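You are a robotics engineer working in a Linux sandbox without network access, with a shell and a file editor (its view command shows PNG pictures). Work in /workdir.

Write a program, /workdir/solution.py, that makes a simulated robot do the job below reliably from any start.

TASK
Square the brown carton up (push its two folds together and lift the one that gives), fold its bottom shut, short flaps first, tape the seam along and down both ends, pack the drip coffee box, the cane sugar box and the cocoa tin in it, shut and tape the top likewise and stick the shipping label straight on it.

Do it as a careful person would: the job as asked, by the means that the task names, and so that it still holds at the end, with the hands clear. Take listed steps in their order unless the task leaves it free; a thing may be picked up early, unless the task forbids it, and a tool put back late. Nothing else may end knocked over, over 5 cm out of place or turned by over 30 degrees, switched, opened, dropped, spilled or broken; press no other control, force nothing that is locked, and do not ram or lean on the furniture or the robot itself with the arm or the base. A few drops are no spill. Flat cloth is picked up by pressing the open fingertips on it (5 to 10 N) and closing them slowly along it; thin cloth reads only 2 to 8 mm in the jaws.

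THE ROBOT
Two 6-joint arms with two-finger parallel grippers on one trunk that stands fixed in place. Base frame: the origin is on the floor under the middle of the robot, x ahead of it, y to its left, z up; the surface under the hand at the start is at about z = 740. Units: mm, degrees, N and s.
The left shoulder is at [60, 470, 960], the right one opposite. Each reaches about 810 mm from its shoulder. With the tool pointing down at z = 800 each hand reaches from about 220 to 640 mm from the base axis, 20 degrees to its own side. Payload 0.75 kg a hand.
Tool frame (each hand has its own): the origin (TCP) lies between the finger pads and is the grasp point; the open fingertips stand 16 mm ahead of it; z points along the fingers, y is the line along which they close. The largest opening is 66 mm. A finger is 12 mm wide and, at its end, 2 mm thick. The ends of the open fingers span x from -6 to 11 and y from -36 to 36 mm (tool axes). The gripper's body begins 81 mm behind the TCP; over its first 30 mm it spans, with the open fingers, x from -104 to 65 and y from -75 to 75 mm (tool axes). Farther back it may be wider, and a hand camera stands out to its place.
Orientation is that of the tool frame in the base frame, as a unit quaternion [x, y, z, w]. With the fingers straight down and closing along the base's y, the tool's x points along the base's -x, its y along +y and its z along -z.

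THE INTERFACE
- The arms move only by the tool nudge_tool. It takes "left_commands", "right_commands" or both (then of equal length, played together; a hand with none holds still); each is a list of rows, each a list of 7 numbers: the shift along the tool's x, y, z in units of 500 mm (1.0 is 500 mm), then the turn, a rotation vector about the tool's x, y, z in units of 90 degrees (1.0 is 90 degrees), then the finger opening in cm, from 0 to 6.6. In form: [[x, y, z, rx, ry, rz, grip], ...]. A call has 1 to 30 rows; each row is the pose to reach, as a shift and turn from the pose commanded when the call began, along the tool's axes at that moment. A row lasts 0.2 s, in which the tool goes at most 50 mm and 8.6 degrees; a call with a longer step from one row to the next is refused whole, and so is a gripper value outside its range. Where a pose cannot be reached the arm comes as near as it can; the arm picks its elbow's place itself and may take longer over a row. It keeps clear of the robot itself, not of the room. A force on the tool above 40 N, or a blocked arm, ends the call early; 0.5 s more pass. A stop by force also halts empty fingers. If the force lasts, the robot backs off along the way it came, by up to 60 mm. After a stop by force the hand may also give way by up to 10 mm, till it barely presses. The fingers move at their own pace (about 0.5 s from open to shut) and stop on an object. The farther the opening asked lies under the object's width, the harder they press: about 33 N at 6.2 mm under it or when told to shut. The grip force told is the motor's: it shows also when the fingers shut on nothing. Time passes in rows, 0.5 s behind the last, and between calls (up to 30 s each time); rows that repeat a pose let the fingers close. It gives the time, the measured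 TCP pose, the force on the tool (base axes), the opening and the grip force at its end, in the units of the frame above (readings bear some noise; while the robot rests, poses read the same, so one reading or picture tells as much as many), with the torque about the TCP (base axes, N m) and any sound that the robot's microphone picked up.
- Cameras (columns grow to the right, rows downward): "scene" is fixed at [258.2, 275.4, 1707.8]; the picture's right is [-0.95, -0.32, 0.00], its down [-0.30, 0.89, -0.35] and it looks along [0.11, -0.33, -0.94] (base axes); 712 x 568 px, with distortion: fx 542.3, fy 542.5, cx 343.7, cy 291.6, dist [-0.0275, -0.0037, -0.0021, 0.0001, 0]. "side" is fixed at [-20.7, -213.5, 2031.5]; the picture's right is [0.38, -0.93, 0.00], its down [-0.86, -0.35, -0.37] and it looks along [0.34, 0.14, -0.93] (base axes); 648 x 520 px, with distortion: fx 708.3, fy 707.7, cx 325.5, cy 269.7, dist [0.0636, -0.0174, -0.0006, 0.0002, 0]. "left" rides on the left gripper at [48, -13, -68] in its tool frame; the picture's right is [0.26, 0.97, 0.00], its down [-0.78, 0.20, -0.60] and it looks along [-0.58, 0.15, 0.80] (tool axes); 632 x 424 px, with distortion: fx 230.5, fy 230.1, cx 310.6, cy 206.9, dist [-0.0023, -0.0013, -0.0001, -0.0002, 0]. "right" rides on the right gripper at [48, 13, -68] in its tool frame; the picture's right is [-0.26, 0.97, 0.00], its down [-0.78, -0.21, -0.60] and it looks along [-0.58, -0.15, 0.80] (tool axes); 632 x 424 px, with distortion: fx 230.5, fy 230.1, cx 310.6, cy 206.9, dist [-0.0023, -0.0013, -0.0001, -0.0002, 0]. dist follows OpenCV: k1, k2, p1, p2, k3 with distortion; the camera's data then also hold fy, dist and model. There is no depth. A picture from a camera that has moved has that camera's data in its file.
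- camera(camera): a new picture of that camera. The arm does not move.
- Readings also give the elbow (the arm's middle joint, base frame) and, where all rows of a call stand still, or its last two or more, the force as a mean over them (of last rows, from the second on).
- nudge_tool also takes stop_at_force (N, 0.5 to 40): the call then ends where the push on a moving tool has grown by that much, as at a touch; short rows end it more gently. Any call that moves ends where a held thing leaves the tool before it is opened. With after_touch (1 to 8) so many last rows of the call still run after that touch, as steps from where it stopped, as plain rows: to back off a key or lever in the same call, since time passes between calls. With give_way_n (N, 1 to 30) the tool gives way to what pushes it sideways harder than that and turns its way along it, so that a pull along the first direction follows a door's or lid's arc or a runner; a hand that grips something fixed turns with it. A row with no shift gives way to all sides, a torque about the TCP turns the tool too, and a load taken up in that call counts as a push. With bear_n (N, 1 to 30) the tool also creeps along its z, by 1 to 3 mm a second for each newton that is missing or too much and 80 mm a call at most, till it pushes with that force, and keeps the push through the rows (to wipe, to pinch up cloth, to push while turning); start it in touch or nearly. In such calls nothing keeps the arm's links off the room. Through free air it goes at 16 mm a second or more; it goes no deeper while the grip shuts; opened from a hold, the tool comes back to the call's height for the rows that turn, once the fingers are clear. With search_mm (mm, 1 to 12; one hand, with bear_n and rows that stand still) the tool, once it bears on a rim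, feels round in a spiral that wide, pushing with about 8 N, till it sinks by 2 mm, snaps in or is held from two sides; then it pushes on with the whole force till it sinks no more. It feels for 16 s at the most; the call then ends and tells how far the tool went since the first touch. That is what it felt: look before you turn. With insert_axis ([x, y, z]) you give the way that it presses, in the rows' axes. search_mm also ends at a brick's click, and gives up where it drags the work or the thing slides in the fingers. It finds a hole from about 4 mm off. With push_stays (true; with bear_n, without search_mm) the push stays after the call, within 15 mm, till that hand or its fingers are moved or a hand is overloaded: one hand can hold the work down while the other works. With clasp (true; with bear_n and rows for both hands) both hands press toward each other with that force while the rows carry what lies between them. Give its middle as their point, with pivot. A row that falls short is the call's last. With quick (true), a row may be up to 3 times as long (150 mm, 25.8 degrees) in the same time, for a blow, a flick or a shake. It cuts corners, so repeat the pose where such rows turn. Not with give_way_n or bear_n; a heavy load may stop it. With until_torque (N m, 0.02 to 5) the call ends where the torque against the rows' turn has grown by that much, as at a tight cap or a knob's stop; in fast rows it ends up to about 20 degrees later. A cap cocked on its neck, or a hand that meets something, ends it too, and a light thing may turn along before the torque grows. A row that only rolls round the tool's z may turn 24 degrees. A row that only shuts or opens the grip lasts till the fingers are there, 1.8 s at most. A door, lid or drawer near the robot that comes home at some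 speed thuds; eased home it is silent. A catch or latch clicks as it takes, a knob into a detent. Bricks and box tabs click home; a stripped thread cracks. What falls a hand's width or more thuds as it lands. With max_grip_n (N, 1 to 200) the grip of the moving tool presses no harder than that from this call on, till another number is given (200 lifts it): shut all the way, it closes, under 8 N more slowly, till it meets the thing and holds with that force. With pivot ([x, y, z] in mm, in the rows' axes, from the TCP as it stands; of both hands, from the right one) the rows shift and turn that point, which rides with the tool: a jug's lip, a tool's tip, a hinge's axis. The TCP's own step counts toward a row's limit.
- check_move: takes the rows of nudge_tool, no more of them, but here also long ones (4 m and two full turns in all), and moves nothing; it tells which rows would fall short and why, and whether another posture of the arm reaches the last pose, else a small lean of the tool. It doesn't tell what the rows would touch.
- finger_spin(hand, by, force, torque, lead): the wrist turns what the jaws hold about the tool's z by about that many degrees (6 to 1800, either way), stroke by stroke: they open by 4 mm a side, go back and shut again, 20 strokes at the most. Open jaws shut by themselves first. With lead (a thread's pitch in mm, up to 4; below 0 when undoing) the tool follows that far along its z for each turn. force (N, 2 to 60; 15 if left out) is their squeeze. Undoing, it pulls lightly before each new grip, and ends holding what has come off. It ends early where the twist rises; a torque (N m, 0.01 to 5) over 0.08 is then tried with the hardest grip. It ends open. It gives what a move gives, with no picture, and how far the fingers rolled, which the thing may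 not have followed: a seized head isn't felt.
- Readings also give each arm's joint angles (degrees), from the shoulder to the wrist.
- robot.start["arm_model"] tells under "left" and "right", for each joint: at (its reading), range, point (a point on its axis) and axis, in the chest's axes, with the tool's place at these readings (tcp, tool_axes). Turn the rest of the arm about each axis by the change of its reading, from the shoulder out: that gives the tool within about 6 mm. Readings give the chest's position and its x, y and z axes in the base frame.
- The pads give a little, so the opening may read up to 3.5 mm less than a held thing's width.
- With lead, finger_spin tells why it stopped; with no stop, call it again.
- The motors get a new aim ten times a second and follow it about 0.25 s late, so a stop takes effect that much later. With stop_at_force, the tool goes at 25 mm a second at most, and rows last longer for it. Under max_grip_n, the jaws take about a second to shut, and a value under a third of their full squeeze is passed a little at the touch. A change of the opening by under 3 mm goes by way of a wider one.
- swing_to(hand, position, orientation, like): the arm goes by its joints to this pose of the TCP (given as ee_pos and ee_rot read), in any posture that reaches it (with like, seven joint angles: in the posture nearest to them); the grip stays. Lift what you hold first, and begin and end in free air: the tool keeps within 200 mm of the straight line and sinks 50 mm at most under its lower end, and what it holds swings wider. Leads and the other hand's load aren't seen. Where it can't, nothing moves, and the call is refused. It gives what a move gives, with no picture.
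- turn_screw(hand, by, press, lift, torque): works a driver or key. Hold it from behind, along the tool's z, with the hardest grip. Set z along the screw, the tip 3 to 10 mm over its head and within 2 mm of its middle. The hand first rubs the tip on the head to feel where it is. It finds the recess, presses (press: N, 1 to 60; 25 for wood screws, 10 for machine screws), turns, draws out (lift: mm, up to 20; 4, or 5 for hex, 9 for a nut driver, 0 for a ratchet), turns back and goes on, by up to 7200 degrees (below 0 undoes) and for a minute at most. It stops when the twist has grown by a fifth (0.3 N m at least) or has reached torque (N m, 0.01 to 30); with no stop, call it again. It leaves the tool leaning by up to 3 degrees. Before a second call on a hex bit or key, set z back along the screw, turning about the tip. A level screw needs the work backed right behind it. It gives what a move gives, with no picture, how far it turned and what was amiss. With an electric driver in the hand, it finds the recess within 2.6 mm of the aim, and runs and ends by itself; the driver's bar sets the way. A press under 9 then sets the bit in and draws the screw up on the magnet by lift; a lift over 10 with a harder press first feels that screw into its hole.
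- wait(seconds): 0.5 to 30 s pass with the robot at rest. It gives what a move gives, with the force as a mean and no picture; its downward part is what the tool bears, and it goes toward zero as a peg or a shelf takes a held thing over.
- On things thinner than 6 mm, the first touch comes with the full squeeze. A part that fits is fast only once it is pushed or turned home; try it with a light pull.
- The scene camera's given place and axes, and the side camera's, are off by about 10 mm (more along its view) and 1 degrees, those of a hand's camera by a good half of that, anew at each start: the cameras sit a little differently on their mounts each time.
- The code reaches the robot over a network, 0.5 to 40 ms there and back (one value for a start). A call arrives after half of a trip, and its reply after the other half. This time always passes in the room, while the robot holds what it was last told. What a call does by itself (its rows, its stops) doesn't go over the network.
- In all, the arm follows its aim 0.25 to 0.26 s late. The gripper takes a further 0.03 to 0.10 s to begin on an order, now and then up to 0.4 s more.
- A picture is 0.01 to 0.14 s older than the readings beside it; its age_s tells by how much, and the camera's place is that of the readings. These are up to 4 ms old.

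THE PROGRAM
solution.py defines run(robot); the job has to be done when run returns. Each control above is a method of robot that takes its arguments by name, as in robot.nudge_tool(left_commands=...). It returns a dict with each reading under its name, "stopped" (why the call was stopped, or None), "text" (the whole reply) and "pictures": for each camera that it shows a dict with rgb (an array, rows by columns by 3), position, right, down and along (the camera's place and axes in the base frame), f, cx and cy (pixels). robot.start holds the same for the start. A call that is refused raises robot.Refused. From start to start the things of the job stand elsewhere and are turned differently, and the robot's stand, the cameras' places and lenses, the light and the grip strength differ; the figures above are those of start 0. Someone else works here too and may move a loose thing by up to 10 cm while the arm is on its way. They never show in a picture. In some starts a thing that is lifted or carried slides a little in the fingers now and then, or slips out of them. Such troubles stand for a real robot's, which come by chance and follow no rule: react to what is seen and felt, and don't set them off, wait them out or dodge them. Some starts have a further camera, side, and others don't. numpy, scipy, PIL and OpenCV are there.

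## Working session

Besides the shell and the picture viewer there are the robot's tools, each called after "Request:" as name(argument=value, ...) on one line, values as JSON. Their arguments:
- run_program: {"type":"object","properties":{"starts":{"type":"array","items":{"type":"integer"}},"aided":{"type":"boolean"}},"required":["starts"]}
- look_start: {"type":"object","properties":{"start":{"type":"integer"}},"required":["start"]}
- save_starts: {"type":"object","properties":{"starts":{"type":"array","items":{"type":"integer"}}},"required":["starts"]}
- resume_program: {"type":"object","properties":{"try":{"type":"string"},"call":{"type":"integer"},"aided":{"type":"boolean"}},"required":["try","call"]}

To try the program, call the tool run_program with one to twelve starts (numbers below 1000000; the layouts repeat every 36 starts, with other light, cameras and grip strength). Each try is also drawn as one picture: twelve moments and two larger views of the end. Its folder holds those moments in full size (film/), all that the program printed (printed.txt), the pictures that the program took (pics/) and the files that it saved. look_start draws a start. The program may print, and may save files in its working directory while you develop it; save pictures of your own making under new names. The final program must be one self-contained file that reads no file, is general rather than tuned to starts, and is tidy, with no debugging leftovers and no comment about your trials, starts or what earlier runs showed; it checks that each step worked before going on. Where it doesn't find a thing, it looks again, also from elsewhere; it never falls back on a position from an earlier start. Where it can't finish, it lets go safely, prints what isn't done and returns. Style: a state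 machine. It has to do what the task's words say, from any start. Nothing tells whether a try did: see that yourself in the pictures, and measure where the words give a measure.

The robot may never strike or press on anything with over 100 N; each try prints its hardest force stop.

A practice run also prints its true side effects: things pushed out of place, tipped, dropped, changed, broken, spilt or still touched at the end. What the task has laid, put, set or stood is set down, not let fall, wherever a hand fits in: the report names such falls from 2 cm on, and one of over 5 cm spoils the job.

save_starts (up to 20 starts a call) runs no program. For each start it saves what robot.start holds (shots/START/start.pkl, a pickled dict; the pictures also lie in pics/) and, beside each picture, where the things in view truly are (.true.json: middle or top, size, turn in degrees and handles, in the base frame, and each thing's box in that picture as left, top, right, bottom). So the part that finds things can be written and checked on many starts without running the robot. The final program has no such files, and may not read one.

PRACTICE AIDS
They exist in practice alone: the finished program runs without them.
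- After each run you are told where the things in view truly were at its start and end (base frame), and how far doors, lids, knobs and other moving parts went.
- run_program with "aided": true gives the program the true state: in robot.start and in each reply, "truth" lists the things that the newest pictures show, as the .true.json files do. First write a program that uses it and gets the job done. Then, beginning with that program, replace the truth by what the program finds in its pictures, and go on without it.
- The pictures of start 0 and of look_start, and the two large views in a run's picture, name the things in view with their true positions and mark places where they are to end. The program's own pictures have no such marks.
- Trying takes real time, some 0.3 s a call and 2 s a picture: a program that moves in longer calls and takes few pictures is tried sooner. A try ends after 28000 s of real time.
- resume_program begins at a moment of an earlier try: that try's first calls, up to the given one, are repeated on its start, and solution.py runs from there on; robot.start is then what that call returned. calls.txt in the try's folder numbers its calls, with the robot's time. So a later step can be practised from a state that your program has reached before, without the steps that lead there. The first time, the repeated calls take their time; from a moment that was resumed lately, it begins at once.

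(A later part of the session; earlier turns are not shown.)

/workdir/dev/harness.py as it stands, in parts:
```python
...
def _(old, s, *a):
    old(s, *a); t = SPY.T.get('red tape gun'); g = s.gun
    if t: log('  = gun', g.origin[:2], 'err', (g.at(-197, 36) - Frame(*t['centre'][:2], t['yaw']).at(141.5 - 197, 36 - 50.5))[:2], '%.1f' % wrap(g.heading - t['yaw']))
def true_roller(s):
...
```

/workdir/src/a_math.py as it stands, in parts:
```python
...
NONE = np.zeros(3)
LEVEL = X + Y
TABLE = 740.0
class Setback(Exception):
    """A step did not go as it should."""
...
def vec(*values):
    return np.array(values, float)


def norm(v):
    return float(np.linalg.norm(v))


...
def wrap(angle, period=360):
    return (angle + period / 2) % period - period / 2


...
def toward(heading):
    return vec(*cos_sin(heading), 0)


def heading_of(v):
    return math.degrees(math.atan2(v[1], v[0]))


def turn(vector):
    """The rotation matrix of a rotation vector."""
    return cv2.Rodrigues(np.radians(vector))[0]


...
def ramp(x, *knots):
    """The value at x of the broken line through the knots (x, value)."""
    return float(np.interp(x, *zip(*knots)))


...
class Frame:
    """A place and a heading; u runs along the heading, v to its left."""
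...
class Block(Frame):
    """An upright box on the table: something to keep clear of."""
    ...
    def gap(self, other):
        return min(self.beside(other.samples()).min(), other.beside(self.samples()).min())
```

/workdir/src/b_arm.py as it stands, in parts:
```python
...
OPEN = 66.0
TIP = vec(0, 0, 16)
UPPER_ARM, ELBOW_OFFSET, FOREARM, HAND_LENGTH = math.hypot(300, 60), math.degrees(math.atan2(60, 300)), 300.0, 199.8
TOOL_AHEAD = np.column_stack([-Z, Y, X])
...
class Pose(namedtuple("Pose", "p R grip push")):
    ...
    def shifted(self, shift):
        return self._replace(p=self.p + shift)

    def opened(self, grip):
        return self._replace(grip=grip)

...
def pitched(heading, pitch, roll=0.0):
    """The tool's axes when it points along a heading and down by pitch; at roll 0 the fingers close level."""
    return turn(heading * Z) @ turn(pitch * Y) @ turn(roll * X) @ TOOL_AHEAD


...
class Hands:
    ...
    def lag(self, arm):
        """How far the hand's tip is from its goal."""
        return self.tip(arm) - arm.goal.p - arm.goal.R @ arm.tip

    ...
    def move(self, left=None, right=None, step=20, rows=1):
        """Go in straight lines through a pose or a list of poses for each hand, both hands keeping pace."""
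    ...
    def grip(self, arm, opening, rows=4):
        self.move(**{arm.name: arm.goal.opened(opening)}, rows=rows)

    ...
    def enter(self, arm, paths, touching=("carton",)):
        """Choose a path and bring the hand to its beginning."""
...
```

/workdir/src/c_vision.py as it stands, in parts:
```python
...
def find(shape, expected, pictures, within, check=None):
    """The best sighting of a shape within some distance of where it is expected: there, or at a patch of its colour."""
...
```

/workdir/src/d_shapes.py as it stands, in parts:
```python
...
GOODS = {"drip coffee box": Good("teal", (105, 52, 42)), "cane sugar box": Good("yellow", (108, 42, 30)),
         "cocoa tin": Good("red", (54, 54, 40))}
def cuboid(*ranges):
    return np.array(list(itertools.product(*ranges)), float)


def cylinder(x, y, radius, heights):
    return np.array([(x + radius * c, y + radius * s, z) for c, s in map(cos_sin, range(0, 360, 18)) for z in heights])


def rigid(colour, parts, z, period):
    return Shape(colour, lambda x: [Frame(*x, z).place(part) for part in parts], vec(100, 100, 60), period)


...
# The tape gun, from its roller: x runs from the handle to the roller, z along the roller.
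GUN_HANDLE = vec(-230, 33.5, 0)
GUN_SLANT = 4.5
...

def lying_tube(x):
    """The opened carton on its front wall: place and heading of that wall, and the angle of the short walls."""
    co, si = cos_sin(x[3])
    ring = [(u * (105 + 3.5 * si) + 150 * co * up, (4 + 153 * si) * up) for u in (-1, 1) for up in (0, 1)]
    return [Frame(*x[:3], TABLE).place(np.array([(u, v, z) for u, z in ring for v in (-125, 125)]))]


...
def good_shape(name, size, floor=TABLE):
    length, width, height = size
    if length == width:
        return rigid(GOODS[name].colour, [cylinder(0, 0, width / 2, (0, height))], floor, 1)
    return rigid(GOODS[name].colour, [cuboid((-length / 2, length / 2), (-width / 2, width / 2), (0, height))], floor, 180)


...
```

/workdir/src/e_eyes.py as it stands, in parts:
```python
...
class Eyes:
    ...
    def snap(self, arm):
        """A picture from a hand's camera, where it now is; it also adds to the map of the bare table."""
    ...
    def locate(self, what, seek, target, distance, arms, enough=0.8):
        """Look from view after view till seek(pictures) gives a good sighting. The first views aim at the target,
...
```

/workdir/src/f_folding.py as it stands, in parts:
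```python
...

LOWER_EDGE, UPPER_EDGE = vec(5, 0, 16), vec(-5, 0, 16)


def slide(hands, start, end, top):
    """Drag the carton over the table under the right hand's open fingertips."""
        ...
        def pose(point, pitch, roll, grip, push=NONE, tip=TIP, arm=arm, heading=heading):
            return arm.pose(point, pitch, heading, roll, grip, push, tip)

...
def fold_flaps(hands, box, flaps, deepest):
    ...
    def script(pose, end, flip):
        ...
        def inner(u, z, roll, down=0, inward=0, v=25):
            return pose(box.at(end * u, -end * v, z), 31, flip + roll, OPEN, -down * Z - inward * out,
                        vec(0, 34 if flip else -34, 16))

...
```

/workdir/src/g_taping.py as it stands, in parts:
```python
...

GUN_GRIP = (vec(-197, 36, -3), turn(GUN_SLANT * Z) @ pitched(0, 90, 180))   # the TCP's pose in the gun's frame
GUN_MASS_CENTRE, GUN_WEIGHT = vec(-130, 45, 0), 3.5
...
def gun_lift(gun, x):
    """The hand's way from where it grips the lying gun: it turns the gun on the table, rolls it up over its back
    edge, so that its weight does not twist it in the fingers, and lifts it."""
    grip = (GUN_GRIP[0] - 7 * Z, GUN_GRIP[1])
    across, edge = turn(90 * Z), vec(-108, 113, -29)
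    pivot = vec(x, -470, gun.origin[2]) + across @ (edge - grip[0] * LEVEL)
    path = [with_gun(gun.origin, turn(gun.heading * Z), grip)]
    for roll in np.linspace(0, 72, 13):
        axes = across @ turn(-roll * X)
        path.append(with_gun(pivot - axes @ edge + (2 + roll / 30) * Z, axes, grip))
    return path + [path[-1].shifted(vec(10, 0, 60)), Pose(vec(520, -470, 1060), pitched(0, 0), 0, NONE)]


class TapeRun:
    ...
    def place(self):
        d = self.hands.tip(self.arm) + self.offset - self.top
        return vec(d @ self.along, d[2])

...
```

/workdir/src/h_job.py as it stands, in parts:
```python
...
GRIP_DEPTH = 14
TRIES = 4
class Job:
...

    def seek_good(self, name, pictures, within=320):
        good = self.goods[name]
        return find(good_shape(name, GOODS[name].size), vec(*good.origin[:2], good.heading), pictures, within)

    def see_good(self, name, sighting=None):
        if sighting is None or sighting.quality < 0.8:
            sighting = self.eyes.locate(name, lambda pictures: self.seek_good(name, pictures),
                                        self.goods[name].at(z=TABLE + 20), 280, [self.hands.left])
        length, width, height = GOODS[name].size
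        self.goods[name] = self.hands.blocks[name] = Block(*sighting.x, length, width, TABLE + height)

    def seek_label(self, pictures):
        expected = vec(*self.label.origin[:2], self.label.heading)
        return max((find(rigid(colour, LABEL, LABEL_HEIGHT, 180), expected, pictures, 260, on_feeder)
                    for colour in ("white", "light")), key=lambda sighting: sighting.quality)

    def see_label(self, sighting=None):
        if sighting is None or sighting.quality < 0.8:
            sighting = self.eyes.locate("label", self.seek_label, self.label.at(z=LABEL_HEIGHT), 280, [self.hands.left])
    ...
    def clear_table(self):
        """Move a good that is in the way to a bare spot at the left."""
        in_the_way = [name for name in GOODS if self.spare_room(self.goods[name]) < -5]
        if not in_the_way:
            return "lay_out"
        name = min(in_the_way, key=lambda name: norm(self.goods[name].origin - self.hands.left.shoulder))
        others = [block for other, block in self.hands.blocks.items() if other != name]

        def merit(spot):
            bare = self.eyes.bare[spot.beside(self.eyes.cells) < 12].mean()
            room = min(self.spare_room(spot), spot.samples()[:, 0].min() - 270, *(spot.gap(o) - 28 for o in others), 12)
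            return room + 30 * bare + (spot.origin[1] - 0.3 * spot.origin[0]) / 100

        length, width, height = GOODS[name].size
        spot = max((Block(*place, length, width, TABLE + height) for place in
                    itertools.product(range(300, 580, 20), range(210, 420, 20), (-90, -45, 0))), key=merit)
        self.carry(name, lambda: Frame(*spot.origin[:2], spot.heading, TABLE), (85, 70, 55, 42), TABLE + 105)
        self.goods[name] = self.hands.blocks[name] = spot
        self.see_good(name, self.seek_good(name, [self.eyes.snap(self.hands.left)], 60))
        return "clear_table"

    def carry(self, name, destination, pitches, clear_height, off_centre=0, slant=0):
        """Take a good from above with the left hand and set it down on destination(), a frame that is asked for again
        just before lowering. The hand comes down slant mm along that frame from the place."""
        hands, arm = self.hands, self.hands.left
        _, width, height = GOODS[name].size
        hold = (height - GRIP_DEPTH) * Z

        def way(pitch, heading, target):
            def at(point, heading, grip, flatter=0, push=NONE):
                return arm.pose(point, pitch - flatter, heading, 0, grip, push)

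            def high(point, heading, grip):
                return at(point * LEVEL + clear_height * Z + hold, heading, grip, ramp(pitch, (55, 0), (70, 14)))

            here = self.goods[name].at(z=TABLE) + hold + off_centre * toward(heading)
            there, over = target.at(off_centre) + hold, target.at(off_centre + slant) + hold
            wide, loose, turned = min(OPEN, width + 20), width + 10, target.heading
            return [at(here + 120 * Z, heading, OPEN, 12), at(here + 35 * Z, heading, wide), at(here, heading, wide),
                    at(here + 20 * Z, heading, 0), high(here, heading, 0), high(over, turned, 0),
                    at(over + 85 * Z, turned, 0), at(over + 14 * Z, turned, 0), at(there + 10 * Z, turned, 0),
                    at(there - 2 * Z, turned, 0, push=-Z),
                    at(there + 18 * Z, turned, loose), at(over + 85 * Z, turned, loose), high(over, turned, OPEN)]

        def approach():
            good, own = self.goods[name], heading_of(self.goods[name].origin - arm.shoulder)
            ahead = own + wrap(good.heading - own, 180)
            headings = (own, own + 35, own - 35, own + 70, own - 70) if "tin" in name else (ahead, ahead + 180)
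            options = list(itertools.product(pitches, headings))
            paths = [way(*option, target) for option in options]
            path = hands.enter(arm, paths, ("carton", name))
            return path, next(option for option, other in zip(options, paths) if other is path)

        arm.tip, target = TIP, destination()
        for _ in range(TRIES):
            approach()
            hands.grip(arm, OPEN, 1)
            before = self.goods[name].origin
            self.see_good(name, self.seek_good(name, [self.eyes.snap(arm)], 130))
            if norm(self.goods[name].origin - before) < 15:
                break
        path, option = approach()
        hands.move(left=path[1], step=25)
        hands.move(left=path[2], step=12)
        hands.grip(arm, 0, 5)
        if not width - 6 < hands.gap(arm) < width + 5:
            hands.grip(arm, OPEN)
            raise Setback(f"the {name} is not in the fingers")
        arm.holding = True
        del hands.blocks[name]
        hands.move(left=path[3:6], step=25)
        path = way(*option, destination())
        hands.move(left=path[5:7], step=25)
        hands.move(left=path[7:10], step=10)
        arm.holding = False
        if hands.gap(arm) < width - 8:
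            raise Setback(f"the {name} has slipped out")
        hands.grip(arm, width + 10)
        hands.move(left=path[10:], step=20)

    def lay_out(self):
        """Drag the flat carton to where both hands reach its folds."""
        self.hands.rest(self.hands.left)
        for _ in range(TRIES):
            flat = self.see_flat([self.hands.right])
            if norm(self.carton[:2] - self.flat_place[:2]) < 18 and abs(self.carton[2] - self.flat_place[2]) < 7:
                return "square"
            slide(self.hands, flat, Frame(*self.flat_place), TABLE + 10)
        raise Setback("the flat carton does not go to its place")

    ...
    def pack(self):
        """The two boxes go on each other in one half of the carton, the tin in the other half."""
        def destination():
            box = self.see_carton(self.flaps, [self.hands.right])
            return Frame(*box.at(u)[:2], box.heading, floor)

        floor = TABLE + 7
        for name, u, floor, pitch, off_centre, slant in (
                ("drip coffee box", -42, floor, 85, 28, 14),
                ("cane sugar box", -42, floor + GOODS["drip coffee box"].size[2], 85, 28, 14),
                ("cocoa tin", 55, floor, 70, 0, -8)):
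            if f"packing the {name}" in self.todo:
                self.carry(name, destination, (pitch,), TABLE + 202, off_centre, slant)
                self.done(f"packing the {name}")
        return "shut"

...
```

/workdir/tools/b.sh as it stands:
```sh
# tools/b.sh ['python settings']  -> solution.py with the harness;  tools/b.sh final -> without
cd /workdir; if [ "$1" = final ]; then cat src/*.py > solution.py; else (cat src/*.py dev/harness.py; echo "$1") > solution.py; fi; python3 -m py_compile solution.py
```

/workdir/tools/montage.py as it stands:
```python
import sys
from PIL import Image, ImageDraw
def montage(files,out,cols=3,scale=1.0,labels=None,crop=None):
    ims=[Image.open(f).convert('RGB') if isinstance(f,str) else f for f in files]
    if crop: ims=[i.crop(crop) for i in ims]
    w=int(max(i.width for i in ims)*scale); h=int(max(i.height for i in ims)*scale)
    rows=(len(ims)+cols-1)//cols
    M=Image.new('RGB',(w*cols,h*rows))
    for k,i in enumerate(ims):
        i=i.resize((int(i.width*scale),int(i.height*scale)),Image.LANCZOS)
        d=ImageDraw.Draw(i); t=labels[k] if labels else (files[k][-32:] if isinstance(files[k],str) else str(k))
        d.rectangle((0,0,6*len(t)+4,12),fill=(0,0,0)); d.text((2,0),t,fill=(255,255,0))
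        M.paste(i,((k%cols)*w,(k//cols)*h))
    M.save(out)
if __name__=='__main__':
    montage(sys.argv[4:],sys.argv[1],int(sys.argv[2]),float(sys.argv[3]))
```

View /workdir/view/m.png

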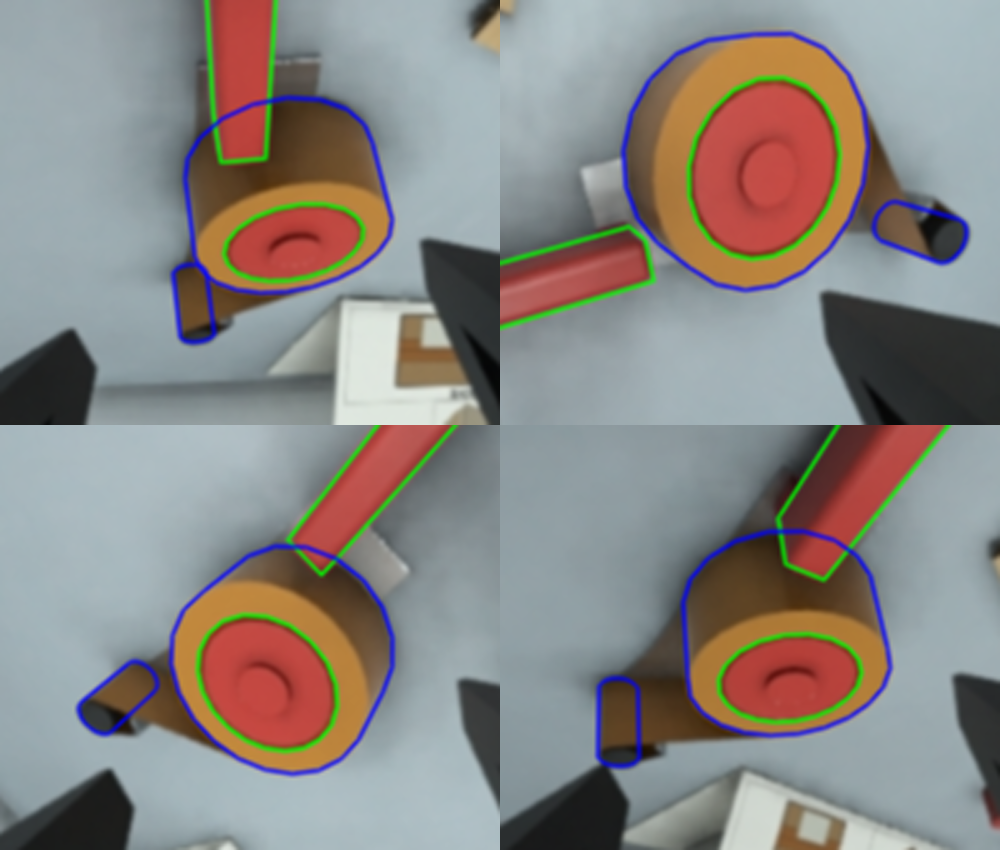

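```bash
cd /workdir; cat > tools/ed.py <<'E'
import glob
def sub(old,new,n=1):
    hits=[f for f in sorted(glob.glob('/workdir/src/*.py'))+['/workdir/dev/harness.py'] if old in open(f).read()]
    assert len(hits)==1 and open(hits[0]).read().count(old)==n,(old[:60],hits,[open(f).read().count(old) for f in hits])
    s=open(hits[0]).read(); open(hits[0],'w').write(s.replace(old,new))
def span(first,upto,new):
    """replace from `first` up to (not including) `upto`"""
    hits=[f for f in sorted(glob.glob('/workdir/src/*.py')) if first in open(f).read()]; assert len(hits)==1,(first,hits)
    s=open(hits[0]).read(); assert s.count(first)==1,first; a=s.index(first); b=s.index(upto,a+1) if upto else len(s); open(hits[0],'w').write(s[:a]+new+s[b:])
E
python3 - <<'E'
exec(open('/workdir/tools/ed.py').read())
sub("TIP = vec(0, 0, 16)\n","TIP, LOWER_EDGE, UPPER_EDGE = vec(4, 0, 16), vec(9, 0, 16), vec(-1, 0, 16)   # of the fingertips, in tool axes\n")
sub("LOWER_EDGE, UPPER_EDGE = vec(5, 0, 16), vec(-5, 0, 16)\n\n\n","")
sub("vec(0, 34 if flip else -34, 16))","TIP + (34 if flip else -34) * Y)")
span("GUN_HANDLE = vec(-230","def lying_tube","""GUN_HANDLE = vec(-230.5, 33.2, 0)
GUN_ROLL = [cylinder(-106, 60, 54, (-25, 25)), cylinder(0, 0, 12, (-24, 24))]
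GUN_HEIGHT = TABLE + 29
LYING_GUN = rigid("red", [cuboid((-64.5, 64.5), (-10.3, 10.3), (-14, 14)), cylinder(-106, 60, 38.5, (25.3,)) - GUN_HANDLE],
                  GUN_HEIGHT, 360)


""")
sub("GUN_GRIP = (vec(-197, 36, -3), turn(GUN_SLANT * Z) @ pitched(0, 90, 180))","GUN_GRIP = (vec(-197, 33.2, -3), pitched(0, 90, 180))")
sub("vec(-108, 113, -29)","vec(-106, 114, -29)")
span("    def seek_good(self","    def seek_label","""    def seek_good(self, name, pictures, within=320):
        \"\"\"Seek a good as it lay last and, failing that, a box on its other side; its size is added to the unknowns.\"\"\"
        good, sightings = self.goods[name], []
        length, width, height = *2 * good.half, good.top - TABLE
        for size in [(length, width, height), (length, height, width)][:1 if length == width else 2]:
            sighting = find(good_shape(name, size), vec(*good.origin[:2], good.heading), pictures, within)
            sightings.append(sighting._replace(x=np.r_[sighting.x, size], quality=sighting.quality - .05 * len(sightings)))
            if sighting.quality > 0.85:
                break
        return max(sightings, key=lambda sighting: sighting.quality)

    def see_good(self, name, sighting=None, enough=0.8):
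        if sighting is None or sighting.quality < enough:
            sighting = self.eyes.locate(name, lambda pictures: self.seek_good(name, pictures),
                                        self.goods[name].at(z=TABLE + 20), 280, [self.hands.left])
        self.goods[name] = self.hands.blocks[name] = Block(*sighting.x[:5], TABLE + sighting.x[5])

""")
sub("""        length, width, height = GOODS[name].size
        spot = max((Block(*place, length, width, TABLE + height) for place in""","""        spot = max((Block(*place, *2 * self.goods[name].half, self.goods[name].top) for place in""")
sub("""        self.see_good(name, self.seek_good(name, [self.eyes.snap(self.hands.left)], 60))
""","""        self.see_good(name, self.seek_good(name, [self.eyes.snap(self.hands.left)], 60), 0.6)
""")
span("    def carry(self","    def lay_out",'''    def carry(self, name, destination, pitches, clear_height, off_centre=0, slant=0):
        """Take a good from above with the left hand and set it down on destination(), a frame that is asked for again
        just before lowering. The hand comes down slant mm along that frame from the place."""
        hands, arm = self.hands, self.hands.left

        def way(pitch, heading, target):
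            def at(point, heading, grip, flatter=0, push=NONE):
                return arm.pose(point, pitch - flatter, heading, 0, grip, push)

            def high(point, heading, grip):
                return at(point * LEVEL + clear_height * Z + hold, heading, grip, ramp(pitch, (55, 0), (70, 14)))

            good = self.goods[name]
            width, hold = 2 * good.half[1], (good.top - TABLE - GRIP_DEPTH) * Z
            heading += 0 if "tin" in name else wrap(good.heading - heading, 180)
            here = good.at(z=TABLE) + hold + off_centre * toward(heading)
            there, over = target.at(off_centre) + hold, target.at(off_centre + slant) + hold
            wide, loose, turned = min(OPEN, width + 20), width + 10, target.heading
            return [at(here + 120 * Z, heading, OPEN, 12), at(here + 40 * Z, heading, OPEN), at(here, heading, wide),
                    at(here + 20 * Z, heading, 0), high(here, heading, 0), high(over, turned, 0),
                    at(over + 85 * Z, turned, 0), at(over + 14 * Z, turned, 0), at(there + 10 * Z, turned, 0),
                    at(there, turned, 0), at(there + 18 * Z, turned, loose), at(over + 85 * Z, turned, loose),
                    high(over, turned, OPEN)]

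        def approach():
            own = heading_of(self.goods[name].origin - arm.shoulder)
            swings = (0, 35, -35, 70, -70) if "tin" in name else (0, 180)
            options = [(pitch, own + swing) for pitch in pitches for swing in swings]
            paths = [way(*option, target) for option in options]
            path = hands.enter(arm, paths, ("carton", name))
            hands.move(left=path[1], step=25)
            return next(option for option, other in zip(options, paths) if other is path)[0], heading_of(path[1].R[:, 1]) - 90

        arm.tip, target = TIP, destination()
        for _ in range(TRIES):
            option, before = approach(), self.goods[name].origin
            sighting = self.seek_good(name, [self.eyes.snap(arm)], 130)
            if sighting.quality > 0.5 and norm(sighting.x[:2] - before[:2]) < 15:
                self.see_good(name, sighting, 0.5)
                break
            hands.move(left=arm.goal.shifted(80 * Z), step=25)
            self.see_good(name, sighting)
        else:
            raise Setback(f"the {name} does not stay where it was seen")
        path, width = way(*option, target), 2 * self.goods[name].half[1]
        hands.move(left=path[1].shifted(-16 * Z).opened(path[2].grip), rows=3)
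        hands.move(left=path[2], step=8)
        if hands.lag(arm)[2] > 6:
            raise Setback(f"a finger has landed on the {name}")
        hands.grip(arm, 0, 5)
        if not width - 6 < hands.gap(arm) < width + 5:
            hands.grip(arm, OPEN)
            raise Setback(f"the {name} is not in the fingers")
        arm.holding = True
        del hands.blocks[name]
        hands.move(left=path[3:6], step=25)
        path = way(*option, destination())
        hands.move(left=path[5:7], step=25)
        hands.move(left=path[7:10], step=10)
        arm.holding = False
        if hands.gap(arm) < width - 8:
            raise Setback(f"the {name} has slipped out")
        hands.grip(arm, width + 10)
        hands.move(left=path[10:], step=20)

''')
sub("""floor + GOODS["drip coffee box"].size[2], 85""","""floor + self.goods["drip coffee box"].top - TABLE, 85""")
sub("(g.at(-197, 36) - Frame(*t['centre'][:2], t['yaw']).at(141.5 - 197, 36 - 50.5))","(g.at(-197, 33) - Frame(*t['centre'][:2], t['yaw']).at(141.5 - 197, 33 - 50.5))")
E
cat > tools/o.sh <<'E'
# tools/o.sh RUN [from-state-call] [to]  : out.txt between calls
awk -v a=${2:-0} -v b=${3:-99999} '{if(match($0,/^(# |   [mt])[0-9]+/)){s=substr($0,RSTART,RLENGTH);gsub(/[^0-9]/,"",s);n=s+0} if(n>=a&&n<=b)print}' /workdir/runs/$1/out.txt | sed -E 's/\[ +/[/g; s/ +/ /g; s/ \]/]/g' | cut -c1-${W:-160}
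E
chmod +x tools/o.sh; tools/b.sh "STOP=('turn_over',); TRIES=2"
```

```text
(no output)
```

Request:
run_program(starts=[120,5], aided=true)

```text
start 120: the program ran to its end; ended at 170 s after 125 calls; force stops 0; side effects: none; picture: runs/053_start120/film.png
truly, at the start (base frame, mm): brown carton middle [433.0, -47.0, 742.0], turned -90.0 degrees; drip coffee box middle [317.0, 152.0, 761.0], turned -160.0 degrees; brown carton inside top [388.0, -47.0, 818.0], turned -90.0 degrees; cane sugar box middle [403.0, 263.0, 755.0], turned -139.0 degrees; cocoa tin middle [599.0, 94.0, 760.0], turned 92.0 degrees; shipping label middle [531.0, 258.0, 815.0], turned -90.0 degrees; brown carton front bottom flap middle [344.0, -47.0, 742.0], turned to 0.0 degrees (shut 90.0, open 0.0); brown carton left bottom flap middle [348.0, -17.0, 748.0], turned to 0.0 degrees (shut 90.0, open 0.0); brown carton back bottom flap middle [344.0, -197.0, 751.0], turned to 0.0 degrees (shut 90.0, open 0.0); brown carton left wall middle [433.0, -17.0, 748.0], turned to 2.0 degrees (shut 90.0, open 0.0); brown carton back wall middle [433.0, -197.0, 751.0], turned to 178.0 degrees (shut 90.0, open 0.0); brown carton left top flap middle [518.0, -17.0, 748.0], turned to 0.0 degrees (shut 90.0, open 0.0); brown carton front top flap middle [522.0, -47.0, 742.0], turned to 0.0 degrees (shut 90.0, open 0.0); brown carton back top flap middle [522.0, -197.0, 751.0], turned to 0.0 degrees (shut 90.0, open 0.0); label feeder middle [564.0, 258.0, 777.0], turned -90.0 degrees
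truly, at the end (base frame, mm): brown carton middle [385.0, -22.0, 742.0], turned -87.0 degrees; drip coffee box middle [326.0, 411.0, 761.0], turned 90.0 degrees; brown carton inside top [340.0, -24.0, 818.0], turned -87.0 degrees; cane sugar box middle [403.0, 263.0, 755.0], turned -139.0 degrees; cocoa tin middle [424.0, 412.0, 760.0], turned 38.0 degrees; shipping label middle [531.0, 258.0, 815.0], turned -90.0 degrees
truly, parts that move: brown carton front bottom flap turns from 90 (shut) to 0 (open) degrees: 0 at the start, 0 to 0.1 on the way, 0.1 at the end; brown carton left bottom flap turns from 90 (shut) to 0 (open) degrees: 0 at the start, 0 to 0 on the way, 0 at the end; brown carton back bottom flap turns from 90 (shut) to 0 (open) degrees: 0 at the start, 0 to 0 on the way, 0 at the end; brown carton left wall turns from 90 (shut) to 0 (open) degrees: 2 at the start, 2 to 2 on the way, 2 at the end; brown carton back wall turns from 90 (shut) to 0 (open) degrees: 178 at the start, 178 to 178 on the way, 178 at the end; brown carton left top flap turns from 90 (shut) to 0 (open) degrees: 0 at the start, 0 to 0 on the way, 0 at the end; brown carton front top flap turns from 90 (shut) to 0 (open) degrees: 0 at the start, 0 to 0.1 on the way, 0.1 at the end; brown carton back top flap turns from 90 (shut) to 0 (open) degrees: 0 at the start, 0 to 0 on the way, 0 at the end
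square: stopped in row 6 (right hand): the arm was blocked (hand on something outside); the commanded pose is now the measured one
square: stopped in row 6 (right hand): the arm was blocked (hand on something outside); the commanded pose is now the measured one
Not done: squaring the carton, shutting the bottom, taping the bottom, packing the drip coffee box, packing the cane sugar box, packing the cocoa tin, shutting the top, taping the top, the label

start 5: the program ran to its end; ended at 418 s after 270 calls; force stops 0; side effects: none; picture: runs/053_start5/film.png
truly, at the start (base frame, mm): brown carton middle [369.0, -114.0, 742.0], turned -99.0 degrees; drip coffee box middle [415.0, 275.0, 761.0], turned 12.0 degrees; brown carton inside top [325.0, -106.0, 818.0], turned -99.0 degrees; cane sugar box middle [421.0, 144.0, 755.0], turned 179.0 degrees; cocoa tin middle [583.0, -57.0, 760.0], turned -129.0 degrees; shipping label middle [559.0, 182.0, 815.0], turned -78.0 degrees; brown carton left wall middle [374.0, -84.0, 748.0], turned to 2.0 degrees (shut 90.0, open 0.0); brown carton left bottom flap middle [290.0, -70.0, 748.0], turned to 0.0 degrees (shut 90.0, open 0.0); brown carton front bottom flap middle [281.0, -99.0, 742.0], turned to 0.0 degrees (shut 90.0, open 0.0); brown carton back wall middle [345.0, -262.0, 751.0], turned to 178.0 degrees (shut 90.0, open 0.0); brown carton back bottom flap middle [257.0, -247.0, 751.0], turned to 0.0 degrees (shut 90.0, open 0.0); brown carton left top flap middle [457.0, -98.0, 748.0], turned to 0.0 degrees (shut 90.0, open 0.0); label feeder middle [592.0, 188.0, 777.0], turned -78.0 degrees; brown carton front top flap middle [456.0, -128.0, 742.0], turned to 0.0 degrees (shut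 90.0, open 0.0); brown carton back top flap middle [432.0, -276.0, 751.0], turned to 0.0 degrees (shut 90.0, open 0.0)
truly, at the end (base frame, mm): brown carton middle [304.0, -79.0, 866.0], turned -58.0 degrees; drip coffee box middle [415.0, 275.0, 761.0], turned 12.0 degrees; brown carton inside top [369.0, -38.0, 911.0], turned -58.0 degrees; cane sugar box middle [342.0, 389.0, 755.0], turned -180.0 degrees; cocoa tin middle [464.0, 392.0, 760.0], turned -173.0 degrees; shipping label middle [559.0, 182.0, 815.0], turned -78.0 degrees
truly, parts that move: brown carton left wall turns from 90 (shut) to 0 (open) degrees: 2 at the start, 2 to 135 on the way, 89.8 at the end; brown carton left bottom flap turns from 90 (shut) to 0 (open) degrees: 0 at the start, 0 to 122.8 on the way, 89.9 at the end; brown carton front bottom flap turns from 90 (shut) to 0 (open) degrees: 0 at the start, 0 to 90.3 on the way, 90 at the end; brown carton back wall turns from 90 (shut) to 0 (open) degrees: 178 at the start, 45 to 178 on the way, 90.2 at the end; brown carton back bottom flap turns from 90 (shut) to 0 (open) degrees: 0 at the start, -1.4 to 90.3 on the way, 90.2 at the end; brown carton left top flap turns from 90 (shut) to 0 (open) degrees: 0 at the start, 0 to 0 on the way, 0 at the end; brown carton front top flap turns from 90 (shut) to 0 (open) degrees: 0 at the start, -1.2 to 3.3 on the way, -1.2 at the end; brown carton back top flap turns from 90 (shut) to 0 (open) degrees: 0 at the start, -1.9 to 1.5 on the way, 1.4 at the end
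```

```bash
cd /workdir; tools/o.sh 053_start120 96 112; echo; tools/o.sh 053_start5 100 | grep -v "^ m2[2-9]"
```

```text
# 97 square t=130 real=213
 enter 97 left room 14 option [0] [45 25 101 23 40 -57]
 enter 98 right room 7 option [0] [12 15 121 44 49 -114]
 m101 l [362 97 751] e[-3 -1 -1] F[0 0 2] g0 r [391 -295 753] e[-1 -1 1] F[-2 -1 2] g0 lw=2
 m102 l [362 97 742] e[-3 -1 8] F[-11 15 22] g0 r [393 -295 741] e[1 0 7] F[-10 -7 21] g0 lw=2
 m103 l [362 97 742] e[-3 -1 3] F[-3 6 4] g0 r [392 -297 745] e[1 -2 1] F[3 1 -3] g0 lw=2
 m104 l [368 94 742] e[2 3 3] F[-6 9 11] g0 r [394 -285 744] e[4 -12 -1] F[-3 -9 2] g0 lw=2
 STOP 105 in row 6 (right hand): the arm was blocked (hand on something outside); the commanded pose i
 m105 l [369 94 742] e[-1 0 0] F[1 1 1] g0 r [397 -285 744] e[0 0 1] F[-2 -2 0] g0 lw=2
!! square: stopped in row 6 (right hand): the arm was blocked (hand on something outside); the commanded pose is now the measured one
 m106 l [369 94 742] e[0 0 0] F[0 0 2] g0 r [397 -285 744] e[0 0 1] F[-3 -2 0] g0 lw=2
 m107 l [367 106 769] e[-1 1 0] F[3 -3 -3] g0 r [396 -298 769] e[-2 2 1] F[3 2 -4] g0 lw=2
 m108 l [368 106 858] e[0 1 -1] F[-1 -1 -3] g0 r [397 -298 860] e[-1 2 2] F[-1 0 -4] g0 lw=2
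# 111 square t=150 real=244
 enter 111 left room 14 option [0] [45 25 101 23 40 -57]
 enter 112 right room 7 option [0] [12 15 121 44 49 -114]

# 100 square t=137 real=229
 enter 100 left room 14 option [0] [44 29 93 23 45 -63]
 enter 101 right room 11 option [0] [10 11 127 47 45 -114]
 m104 l [385 85 752] e[-1 0 0] F[1 0 2] g0 r [378 -309 753] e[2 0 1] F[0 1 1] g0 lw=2
 m105 l [384 86 741] e[-3 1 7] F[-13 18 20] g0 r [377 -310 739] e[1 -1 5] F[-11 -6 23] g0 lw=2
 m106 l [386 85 742] e[-1 0 3] F[0 0 -2] g0 r [376 -310 743] e[0 -1 1] F[3 1 -4] g0 lw=2
 m107 l [389 82 742] e[3 5 3] F[-4 8 8] g0 r [382 -300 742] e[5 -13 -1] F[-4 -11 4] g0 lw=2
 m108 l [390 82 742] e[3 5 3] F[-4 34 5] g0 r [383 -299 742] e[7 -12 -1] F[-5 -33 6] g0 lw=2
 m109 l [390 82 742] e[3 5 3] F[-3 31 5] g0 r [385 -296 770] e[9 -9 3] F[3 -27 1] g0 lw=13
 m110 l [387 67 747] e[1 -2 4] F[4 8 -3] g0 r [380 -268 832] e[3 1 3] F[-1 -11 2] g0 lw=37
 m111 l [385 64 756] e[-1 -5 6] F[4 3 -4] g0 r [378 -232 869] e[1 6 6] F[1 -6 3] g0 lw=60
 m112 l [382 58 790] e[-4 -8 6] F[4 0 -4] g0 r [376 -210 882] e[-3 5 4] F[-4 -5 5] g0 lw=80
 m113 l [382 52 821] e[-4 -5 4] F[3 -2 -3] g0 r [376 -185 890] e[-3 5 1] F[-4 -4 1] g0 lw=97
 m114 l [381 37 854] e[-4 -6 5] F[0 1 -3] g0 r [375 -157 895] e[-5 6 1] F[-3 -3 2] g0 lw=118
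 m115 l [381 21 877] e[-4 -2 0] F[-3 8 1] g0 r [377 -134 895] e[-3 2 1] F[-4 -7 2] g0 lw=135
 m117 l [386 67 749] e[0 -3 8] F[-7 8 14] g0 r [380 -143 896] e[0 1 0] F[3 2 -2] g0 lw=93
 m118 l [386 111 768] e[-1 1 1] F[4 -2 -4] g0 r [378 -193 897] e[-1 1 1] F[3 3 -2] g0 lw=90
 m119 l [389 140 898] e[1 0 1] F[0 -1 -2] g0 r [378 -224 959] e[0 -1 2] F[-2 0 -3] g0 lw=90
# 119 stand_up t=172 real=301
 m122 l [296 71 1090] e[0 0 0] F[2 -1 0] g66 lw=90
 m127 r [285 -156 1086] e[-1 -1 -3] F[2 1 3] g66 lw=90
 find [124, 129] card q 0.86 [377.3 -44.1 -92.8 90.4] 0.3s
 enter 129 left room 6 option [0] [36 18 129 -50 -44 -22]
 enter 131 right room 14 option [0] [14 27 111 73 78 -88]
 m134 l [384 93 830] e[0 -1 2] F[-1 2 2] g66 r [370 -181 829] e[0 0 1] F[-4 -2 2] g66 lw=90 rw=90
 m135 l [386 70 828] e[4 5 0] F[-5 9 5] g66 r [374 -156 829] e[2 -5 1] F[-5 -8 4] g66 lw=91 rw=91
 m136 l [388 69 828] e[6 5 0] F[-4 26 5] g66 r [375 -155 829] e[3 -4 1] F[-2 -22 4] g66 lw=91 rw=91
 m137 l [361 61 918] e[5 3 1] F[-2 18 2] g66 r [400 -155 916] e[0 -1 -1] F[-1 -18 1] g66 lw=92 rw=92
 m138 l [317 36 900] e[0 1 0] F[-11 18 1] g66 r [440 -147 901] e[2 -3 2] F[9 -14 2] g66 lw=90 rw=90
 m139 l [315 33 868] e[-3 -1 2] F[-13 18 5] g66 r [441 -148 870] e[3 -3 5] F[12 -14 4] g66 lw=88 rw=88
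 m140 l [316 33 867] e[-2 -1 2] F[-4 4 4] g66 r [441 -149 867] e[3 -4 2] F[-1 -2 3] g66 lw=88 rw=88
 m141 l [304 56 865] e[0 0 0] F[1 -2 -4] g66 r [453 -167 867] e[1 -1 2] F[-5 -2 3] g66 lw=88 rw=88
 m142 l [300 64 1068] e[2 1 3] F[0 1 -3] g66 r [458 -176 1070] e[0 -2 4] F[-1 0 -1] g66 lw=88 rw=88
# 142 shut t=206 real=352
 find [146, 150] card q 0.93 [371. -61.6 -55.7 -1.7 0.1 -0.6 -0. -0.2 -0.6 -0.8 -1.1 -1.2] 0.2s
 = carton [371. -61.6 -56.5] flaps [0 -1 0 0] err [0.6 3.4] -1.0 z 866 lw=88 rw=88
 enter 150 left room 14 option [0] [61 -9 125 0 2 0]
 enter 152 right room 13 option [0] [14 25 78 61 90 -106]
 m155 l [289 60 960] e[-2 1 0] F[1 0 1] g40 r [451 -184 962] e[0 -2 2] F[1 0 2] g40 lw=88 rw=88
 m156 l [308 35 961] e[0 2 0] F[-2 3 2] g40 r [434 -157 965] e[0 0 4] F[7 1 -1] g40 lw=86 rw=86
 m157 l [337 -9 892] e[0 1 -4] F[-2 1 3] g40 r [415 -114 910] e[10 -1 14] F[0 -4 16] g40 fbf=3 lbf=122 lw=87 rbf=102 rw=87
 m159 l [335 -4 940] e[1 1 -1] F[3 -4 -2] g40 r [409 -117 944] e[1 1 3] F[0 0 -3] g40 lbf=85 lw=88 rbf=61 rw=88
 m160 l [352 107 966] e[-1 0 -2] F[2 -3 -2] g66 r [386 -221 971] e[1 0 3] F[4 2 -2] g66 lbf=85 lw=88 rbf=61 rw=88
 m161 l [396 37 964] e[0 -1 1] F[-2 3 0] g66 r [341 -151 965] e[-1 1 2] F[4 2 -2] g66 lbf=85 lw=88 rbf=61 rw=88
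 m162 l [383 26 918] e[0 0 0] F[0 -1 5] g66 r [356 -139 922] e[0 2 4] F[-3 -2 3] g66 lbf=104 lw=88 rbf=99 rw=88
 m163 l [386 18 934] e[5 3 3] F[2 3 1] g66 r [359 -130 933] e[-3 1 3] F[-7 -5 6] g66 bbf=14 fbf=14 lbf=98 lw=88 rbf=99 rw=88
 m164 l [376 5 942] e[7 5 3] F[4 5 0] g66 r [375 -118 941] e[-1 2 3] F[-7 -5 8] g66 bbf=40 fbf=44 lbf=96 lw=87 rbf=97 rw=87
 m165 l [362 -2 934] e[0 -1 1] F[4 -2 8] g48 r [375 -118 935] e[-5 5 3] F[-7 -2 8] g50 bbf=57 fbf=56 lbf=96 lw=88 rbf=95 rw=88
 m166 l [356 -3 927] e[0 -2 1] F[5 0 7] g33 r [381 -116 928] e[-4 6 2] F[-7 0 7] g34 bbf=69 fbf=68 lbf=96 lw=89 rbf=96 rw=89
 m168 l [356 -9 941] e[-7 -5 2] F[1 -2 -1] g65 r [380 -113 943] e[-1 5 4] F[1 3 0] g66 bbf=40 fbf=39 lbf=96 lw=90 rbf=94 rw=90
 m169 l [348 23 962] e[0 1 0] F[3 -4 -1] g66 r [396 -145 964] e[0 -1 2] F[1 0 -2] g66 bbf=38 fbf=38 lbf=86 lw=90 rbf=86 rw=90
 m170 l [422 4 1032] e[0 2 1] F[-4 4 -1] g0 r [318 -123 1033] e[-2 3 2] F[1 -1 -2] g0 bbf=38 fbf=38 lbf=86 lw=90 rbf=86 rw=90
 m171 l [416 0 977] e[0 2 -1] F[0 0 2] g0 r [322 -120 979] e[-3 2 1] F[1 0 2] g0 bbf=38 fbf=38 lbf=86 lw=90 rbf=86 rw=90
 m172 l [376 -27 922] e[-5 -2 2] F[-5 6 19] g0 r [363 -98 921] e[3 0 2] F[2 0 14] g0 bbf=90 btf=-2 fbf=90 ftf=3 lbf=90 lw=90 rbf=90 rw=90
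 m174 l [382 -25 993] e[1 0 3] F[0 -1 -2] g0 r [364 -100 991] e[3 -1 2] F[-1 -1 -3] g0 bbf=52 fbf=52 lbf=87 lw=90 rbf=87 rw=90
# 174 hold t=279 real=439
 m176 l [284 64 1154] e[-2 1 5] F[0 1 -2] g66 bbf=52 fbf=52 lbf=87 lw=90 rbf=87 rw=90
 m181 r [271 -174 1149] e[0 0 -1] F[-1 -1 -1] g66 bbf=52 fbf=52 lbf=87 lw=90 rbf=87 rw=90
 find [178, 183] card q 0.91 [369.1 -59. -56. -0.4 82.4 81.4 50.6 52.9 -1.9 -0.8 -0.3 -1.9] 0.2s
 = carton [369.1 -59. -56.2] flaps [82 81 51 53] err [2.4 2.6] -0.3 z 866 bbf=52 fbf=52 lbf=87 lw=90 rbf=87 rw=90
 enter 183 left room 14 option [0] [60 15 91 0 29 0]
 m185 l [347 -25 997] e[0 1 -1] F[-1 0 2] g66 bbf=52 fbf=52 lbf=87 lw=90 rbf=87 rw=90
 m186 l [347 -24 948] e[0 2 0] F[-1 0 5] g66 bbf=60 fbf=61 lbf=88 lw=90 rbf=88 rw=90
 m187 l [349 -25 923] e[2 0 2] F[1 -1 11] g66 bbf=90 fbf=90 lbf=90 lw=90 rbf=90 rw=90
 find [189] card q 0.98 [369.6 -56.4 -56. -0.6 90. 90. 90. 101.5 0. -0.8 -1.1 0.] 0.2s
 = carton [369.6 -56.4 -56.3] flaps [90 90 90 101] err [2. 5.2] -0.5 z 866 bbf=90 fbf=90 lbf=90 lw=90 rbf=90 rw=90
# 189 tape t=296 real=460
 enter 189 right room 11 option [0] [-2 19 98 0 63 163]
 find [193] red q 0.74 [448.7 -491. 15.5] 0.6s
 = gun [679.7 -461.3] err [3.6 2.9] -0.5
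 enter 193 right room 12 option [0] [-2 19 98 0 63 163]
 m195 r [486 -479 775] e[1 2 2] F[1 0 2] g44 bbf=90 fbf=90 lbf=90 lw=90 rbf=90 rw=90
 m196 r [485 -479 739] e[0 2 7] F[-6 0 14] g44 bbf=90 fbf=90 lbf=90 lw=90 rbf=90 rw=90
 m197 r [484 -479 744] e[-1 2 2] F[3 0 -3] g44 bbf=90 fbf=90 lbf=90 lw=90 rbf=90 rw=90
 m198 r [484 -480 745] e[-1 1 3] F[3 0 -1] g22 bbf=90 fbf=90 lbf=90 lw=90 rbf=90 rw=90
 m199 r [521 -467 745] e[1 -1 1] F[-5 0 1] g22 bbf=90 fbf=90 lbf=90 lw=90 rbf=90 rw=90
 m200 r [459 -464 817] e[-2 2 -4] F[2 -1 -2] g22 bbf=90 fbf=90 lbf=90 lw=90 rbf=90 rw=90
 m201 r [517 -438 862] e[0 -1 0] F[0 1 -8] g22 bbf=90 fbf=90 lbf=90 lw=90 rbf=90 rw=90
 m202 r [438 -159 983] e[-2 2 0] F[-4 -1 -3] g22 bbf=90 fbf=90 lbf=90 lw=90 rbf=90 rw=90
 t202 true -123 63 v 5 psi 144 est -123 65 want -126 65 145 0 0 gap 21.6
 fit [204, 206] q 0.04 [1. 6.9 4.5 0.3]
 m207 r [458 -188 864] e[2 -2 1] F[1 0 -2] g22 bbf=90 fbf=90 lbf=90 lw=90 rbf=90 rw=90
 t207 true -155 -54 v -4 psi 145 est -159 -55 want -156 -56 145 0 0 gap 21.6
 m208 r [442 -166 862] e[-1 1 -1] F[4 -1 -8] g22 bbf=90 fbf=90 lbf=90 lw=90 rbf=90 rw=90
 t208 true -129 -56 v -4 psi 145 est -131 -57 want -132 -56 145 0 0 gap 21.6
 m209 r [437 -158 862] e[1 -2 -1] F[6 -3 -8] g22 bbf=90 fbf=90 lbf=90 lw=90 rbf=90 rw=90
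 t209 true -121 -56 v -3 psi 144 est -122 -57 want -120 -56 145 2 0 gap 21.6
 m210 r [436 -158 865] e[-1 0 3] F[0 -4 -5] g22 bbf=90 fbf=90 lbf=90 lw=90 rbf=90 rw=90
 t210 true -121 -54 v -4 psi 145 est -120 -53 want -120 -56 145 4 -1 gap 21.6
 m211 r [437 -157 872] e[0 0 1] F[3 -4 -10] g22 bbf=90 fbf=90 lbf=90 lw=90 rbf=90 rw=90
 t211 true -122 -49 v -2 psi 144 est -120 -47 want -120 -48 145 4 -1 gap 21.6 rip
 m212 r [437 -157 879] e[0 0 1] F[3 -4 -9] g22 bbf=90 fbf=90 lbf=90 lw=90 rbf=90 rw=90
 t212 true -122 -42 v -3 psi 144 est -120 -39 want -120 -40 145 4 -1 gap 21.6
 m213 r [437 -158 887] e[0 0 0] F[2 -4 -9] g22 bbf=90 fbf=90 lbf=90 lw=90 rbf=90 rw=90
 t213 true -121 -33 v -5 psi 144 est -121 -32 want -120 -32 145 4 -1 gap 21.6 rip
 m214 r [436 -158 894] e[-1 0 0] F[3 -4 -9] g22 bbf=90 fbf=90 lbf=90 lw=90 rbf=90 rw=90
 t214 true -122 -27 v -4 psi 144 est -120 -24 want -120 -24 145 4 -1 gap 21.6
 m215 r [437 -157 901] e[0 0 -1] F[3 -5 -9] g22 bbf=90 fbf=90 lbf=90 lw=90 rbf=90 rw=90
 t215 true -122 -20 v -5 psi 144 est -120 -17 want -120 -16 145 4 -1 gap 21.6
 m216 r [437 -157 910] e[0 0 0] F[2 -4 -10] g22 bbf=90 fbf=90 lbf=90 lw=90 rbf=90 rw=90
 t216 true -122 -12 v -4 psi 144 est -121 -8 want -120 -8 145 4 -1 gap 21.6 rip
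 m217 r [436 -157 918] e[-1 0 -1] F[3 -4 -8] g22 bbf=90 fbf=90 lbf=90 lw=90 rbf=90 rw=90
 t217 true -121 -6 v -3 psi 143 est -120 -1 want -120 0 145 4 -1 gap 21.6
 m218 r [429 -149 932] e[-7 8 6] F[1 -2 -8] g22 bbf=90 fbf=90 lbf=90 lw=90 rbf=90 rw=90
 t218 true -111 10 v -5 psi 144 est -110 14 want -120 8 145 4 -1 gap 21.6 rip
 m219 r [422 -136 940] e[-2 1 0] F[1 0 -8] g22 bbf=90 fbf=90 lbf=90 lw=90 rbf=90 rw=90
 t219 true -97 20 v -3 psi 99 est -95 19 want -97 19 100 0 0 gap 21.6
 t220 true -98 13 v -2 psi 97 est -97 11 want -97 12 98 0 4 gap 21.6
 t221 true -81 14 v -3 psi 90 est -82 11 want -83 12 90 0 5 gap 21.6 rip
 t222 true -66 13 v -1 psi 89 est -66 12 want -65 12 90 0 5 gap 21.6
 t223 true -43 13 v -1 psi 89 est -44 12 want -42 12 90 0 5 gap 21.6 rip
 t224 true -23 13 v 1 psi 89 est -21 12 want -20 12 90 0 5 gap 21.6 rip
 t228 true 4 13 v -3 psi 76 est 6 11 want 5 12 76 0 5 gap 21.6 rip
 t229 true 29 12 v -2 psi 60 est 33 12 want 30 12 60 0 5 gap 21.6 rip
 t230 true 53 13 v -0 psi 44 est 56 11 want 55 12 44 0 5 gap 21.6 rip
 t231 true 74 13 v -1 psi 27 est 77 11 want 78 12 28 0 5 gap 21.6 rip
 t232 true 81 12 v 1 psi 27 est 85 11 want 84 12 28 1 5 gap 21.6
 t233 true 88 13 v -1 psi 27 est 91 12 want 90 12 28 1 5 gap 21.6 rip
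 t234 true 93 13 v -1 psi 27 est 97 12 want 96 12 28 1 5 gap 21.6
 t235 true 99 13 v 0 psi 27 est 103 12 want 102 12 28 1 5 gap 21.6
 t236 true 113 6 v -6 psi 27 est 118 5 want 108 12 28 1 5 gap 21.6
 t237 true 124 -4 v 3 psi 28 est 127 -2 want 126 -4 28 0 0 gap 21.6
 t238 true 119 -12 v 3 psi 28 est 122 -10 want 120 -9 28 -3 0 gap 21.6
 t239 true 121 -13 v 1 psi 29 est 120 -8 want 120 -9 28 -4 0 gap 21.6
 t240 true 121 -24 v 2 psi 29 est 120 -19 want 120 -20 28 -4 0 gap 21.6
 t241 true 121 -36 v 2 psi 29 est 120 -31 want 120 -32 28 -4 0 gap 21.6 rip
 t242 true 121 -49 v -0 psi 30 est 121 -43 want 120 -44 28 -4 0 gap 21.6 rip
 t243 true 120 -60 v -1 psi 29 est 121 -56 want 120 -56 28 -4 0 gap 21.6
 t244 true 121 -62 v 2 psi 36 est 124 -62 want 120 -56 34 -4 0 gap 22.1
 t245 true 122 -62 v 0 psi 41 est 122 -58 want 120 -56 40 -4 0 gap 22.2
 t246 true 119 -60 v 1 psi 46 est 122 -58 want 120 -56 46 -4 0 gap 22.3
 t247 true 122 -60 v 2 psi 52 est 123 -56 want 120 -56 52 -4 0 gap 22.3 snap
 t248 true 163 -56 v 2 psi 53 est 164 -53 want 160 -56 52 0 0 gap 22.4
 t249 true 168 70 v 8 psi 71 est 169 74 want 170 70 70 0 0 gap 22.4
# 259 check_tape t=402 real=654
 find [263, 268] card q 0.97 [371.4 -36.5 -58.2 -0.5 90. 90. 90. 108.2 -2. -0.9 -2.9 0.] 0.4s
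 = carton [371.4 -36.5 -58.5] flaps [90 90 90 108] err [2. 2.3] -0.6 z 866 bbf=90 fbf=90 lbf=90 lw=90 rbf=90 rw=90
# 268 turn_over t=414 real=672
# 270 end t=418 real=677
```

```bash
cd /workdir; python3 tools/montage.py view/m.png 2 1 runs/053_start5/see_0204.jpg runs/053_start5/see_0206.jpg runs/053_start5/see_0263.jpg runs/053_start5/see_0268.jpg;  grep -l "was blocked" runs/*/printed.txt runs/*/out.txt 2>/dev/null | head; tools/o.sh 053_start5 224 259 | grep " m" | grep -v "^ m2[34]" | cut -c1-70
```

```text
runs/053_start120/printed.txt
runs/008_start48/out.txt
runs/008_start84/out.txt
runs/009_start48/out.txt
runs/011_start12/out.txt
runs/011_start48/out.txt
runs/021_start84/out.txt
runs/039_start120/out.txt
runs/053_start120/out.txt
 m224 r [382 -74 930] e[1 -1 0] F[-2 -4 2] g22 bbf=90 fbf=90 lbf=90 lw
 m225 l [339 -9 953] e[0 2 0] F[2 -5 -1] g66 bbf=90 fbf=90 lbf=90 lw=9
 m226 l [420 -23 940] e[-1 -1 2] F[-5 6 0] g0 bbf=90 fbf=90 lbf=90 lw=
 m227 l [419 -25 924] e[-2 -3 2] F[-1 1 17] g0 bbf=90 fbf=90 lbf=90 lw
 m228 r [365 -52 929] e[-2 0 -1] F[-2 -5 0] g22 bbf=90 fbf=90 lbf=90 l
 m229 r [352 -29 929] e[-2 2 0] F[-2 -4 0] g22 bbf=90 fbf=90 lbf=90 lw
 m250 l [420 -23 998] e[-1 -1 6] F[5 -2 -2] g0 bbf=90 fbf=90 lbf=90 lw
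 m253 r [347 -256 895] e[1 0 8] F[0 1 -2] g21 bbf=90 fbf=90 lbf=90 lw=
 m254 r [521 -425 866] e[-5 -3 0] F[-4 0 -5] g21 rbf=90 rw=90
 m255 r [475 -277 931] e[-1 0 2] F[0 1 -1] g21 fbf=90 rbf=90 rw=90
 m257 r [486 -481 746] e[1 0 4] F[5 0 -3] g21 rbf=90 rw=90
 m258 r [485 -482 746] e[0 -1 4] F[-2 0 0] g44 rbf=90 rw=90
 m259 r [485 -482 877] e[0 -1 5] F[-1 0 -3] g44 fbf=90 rbf=90 rw=90
```

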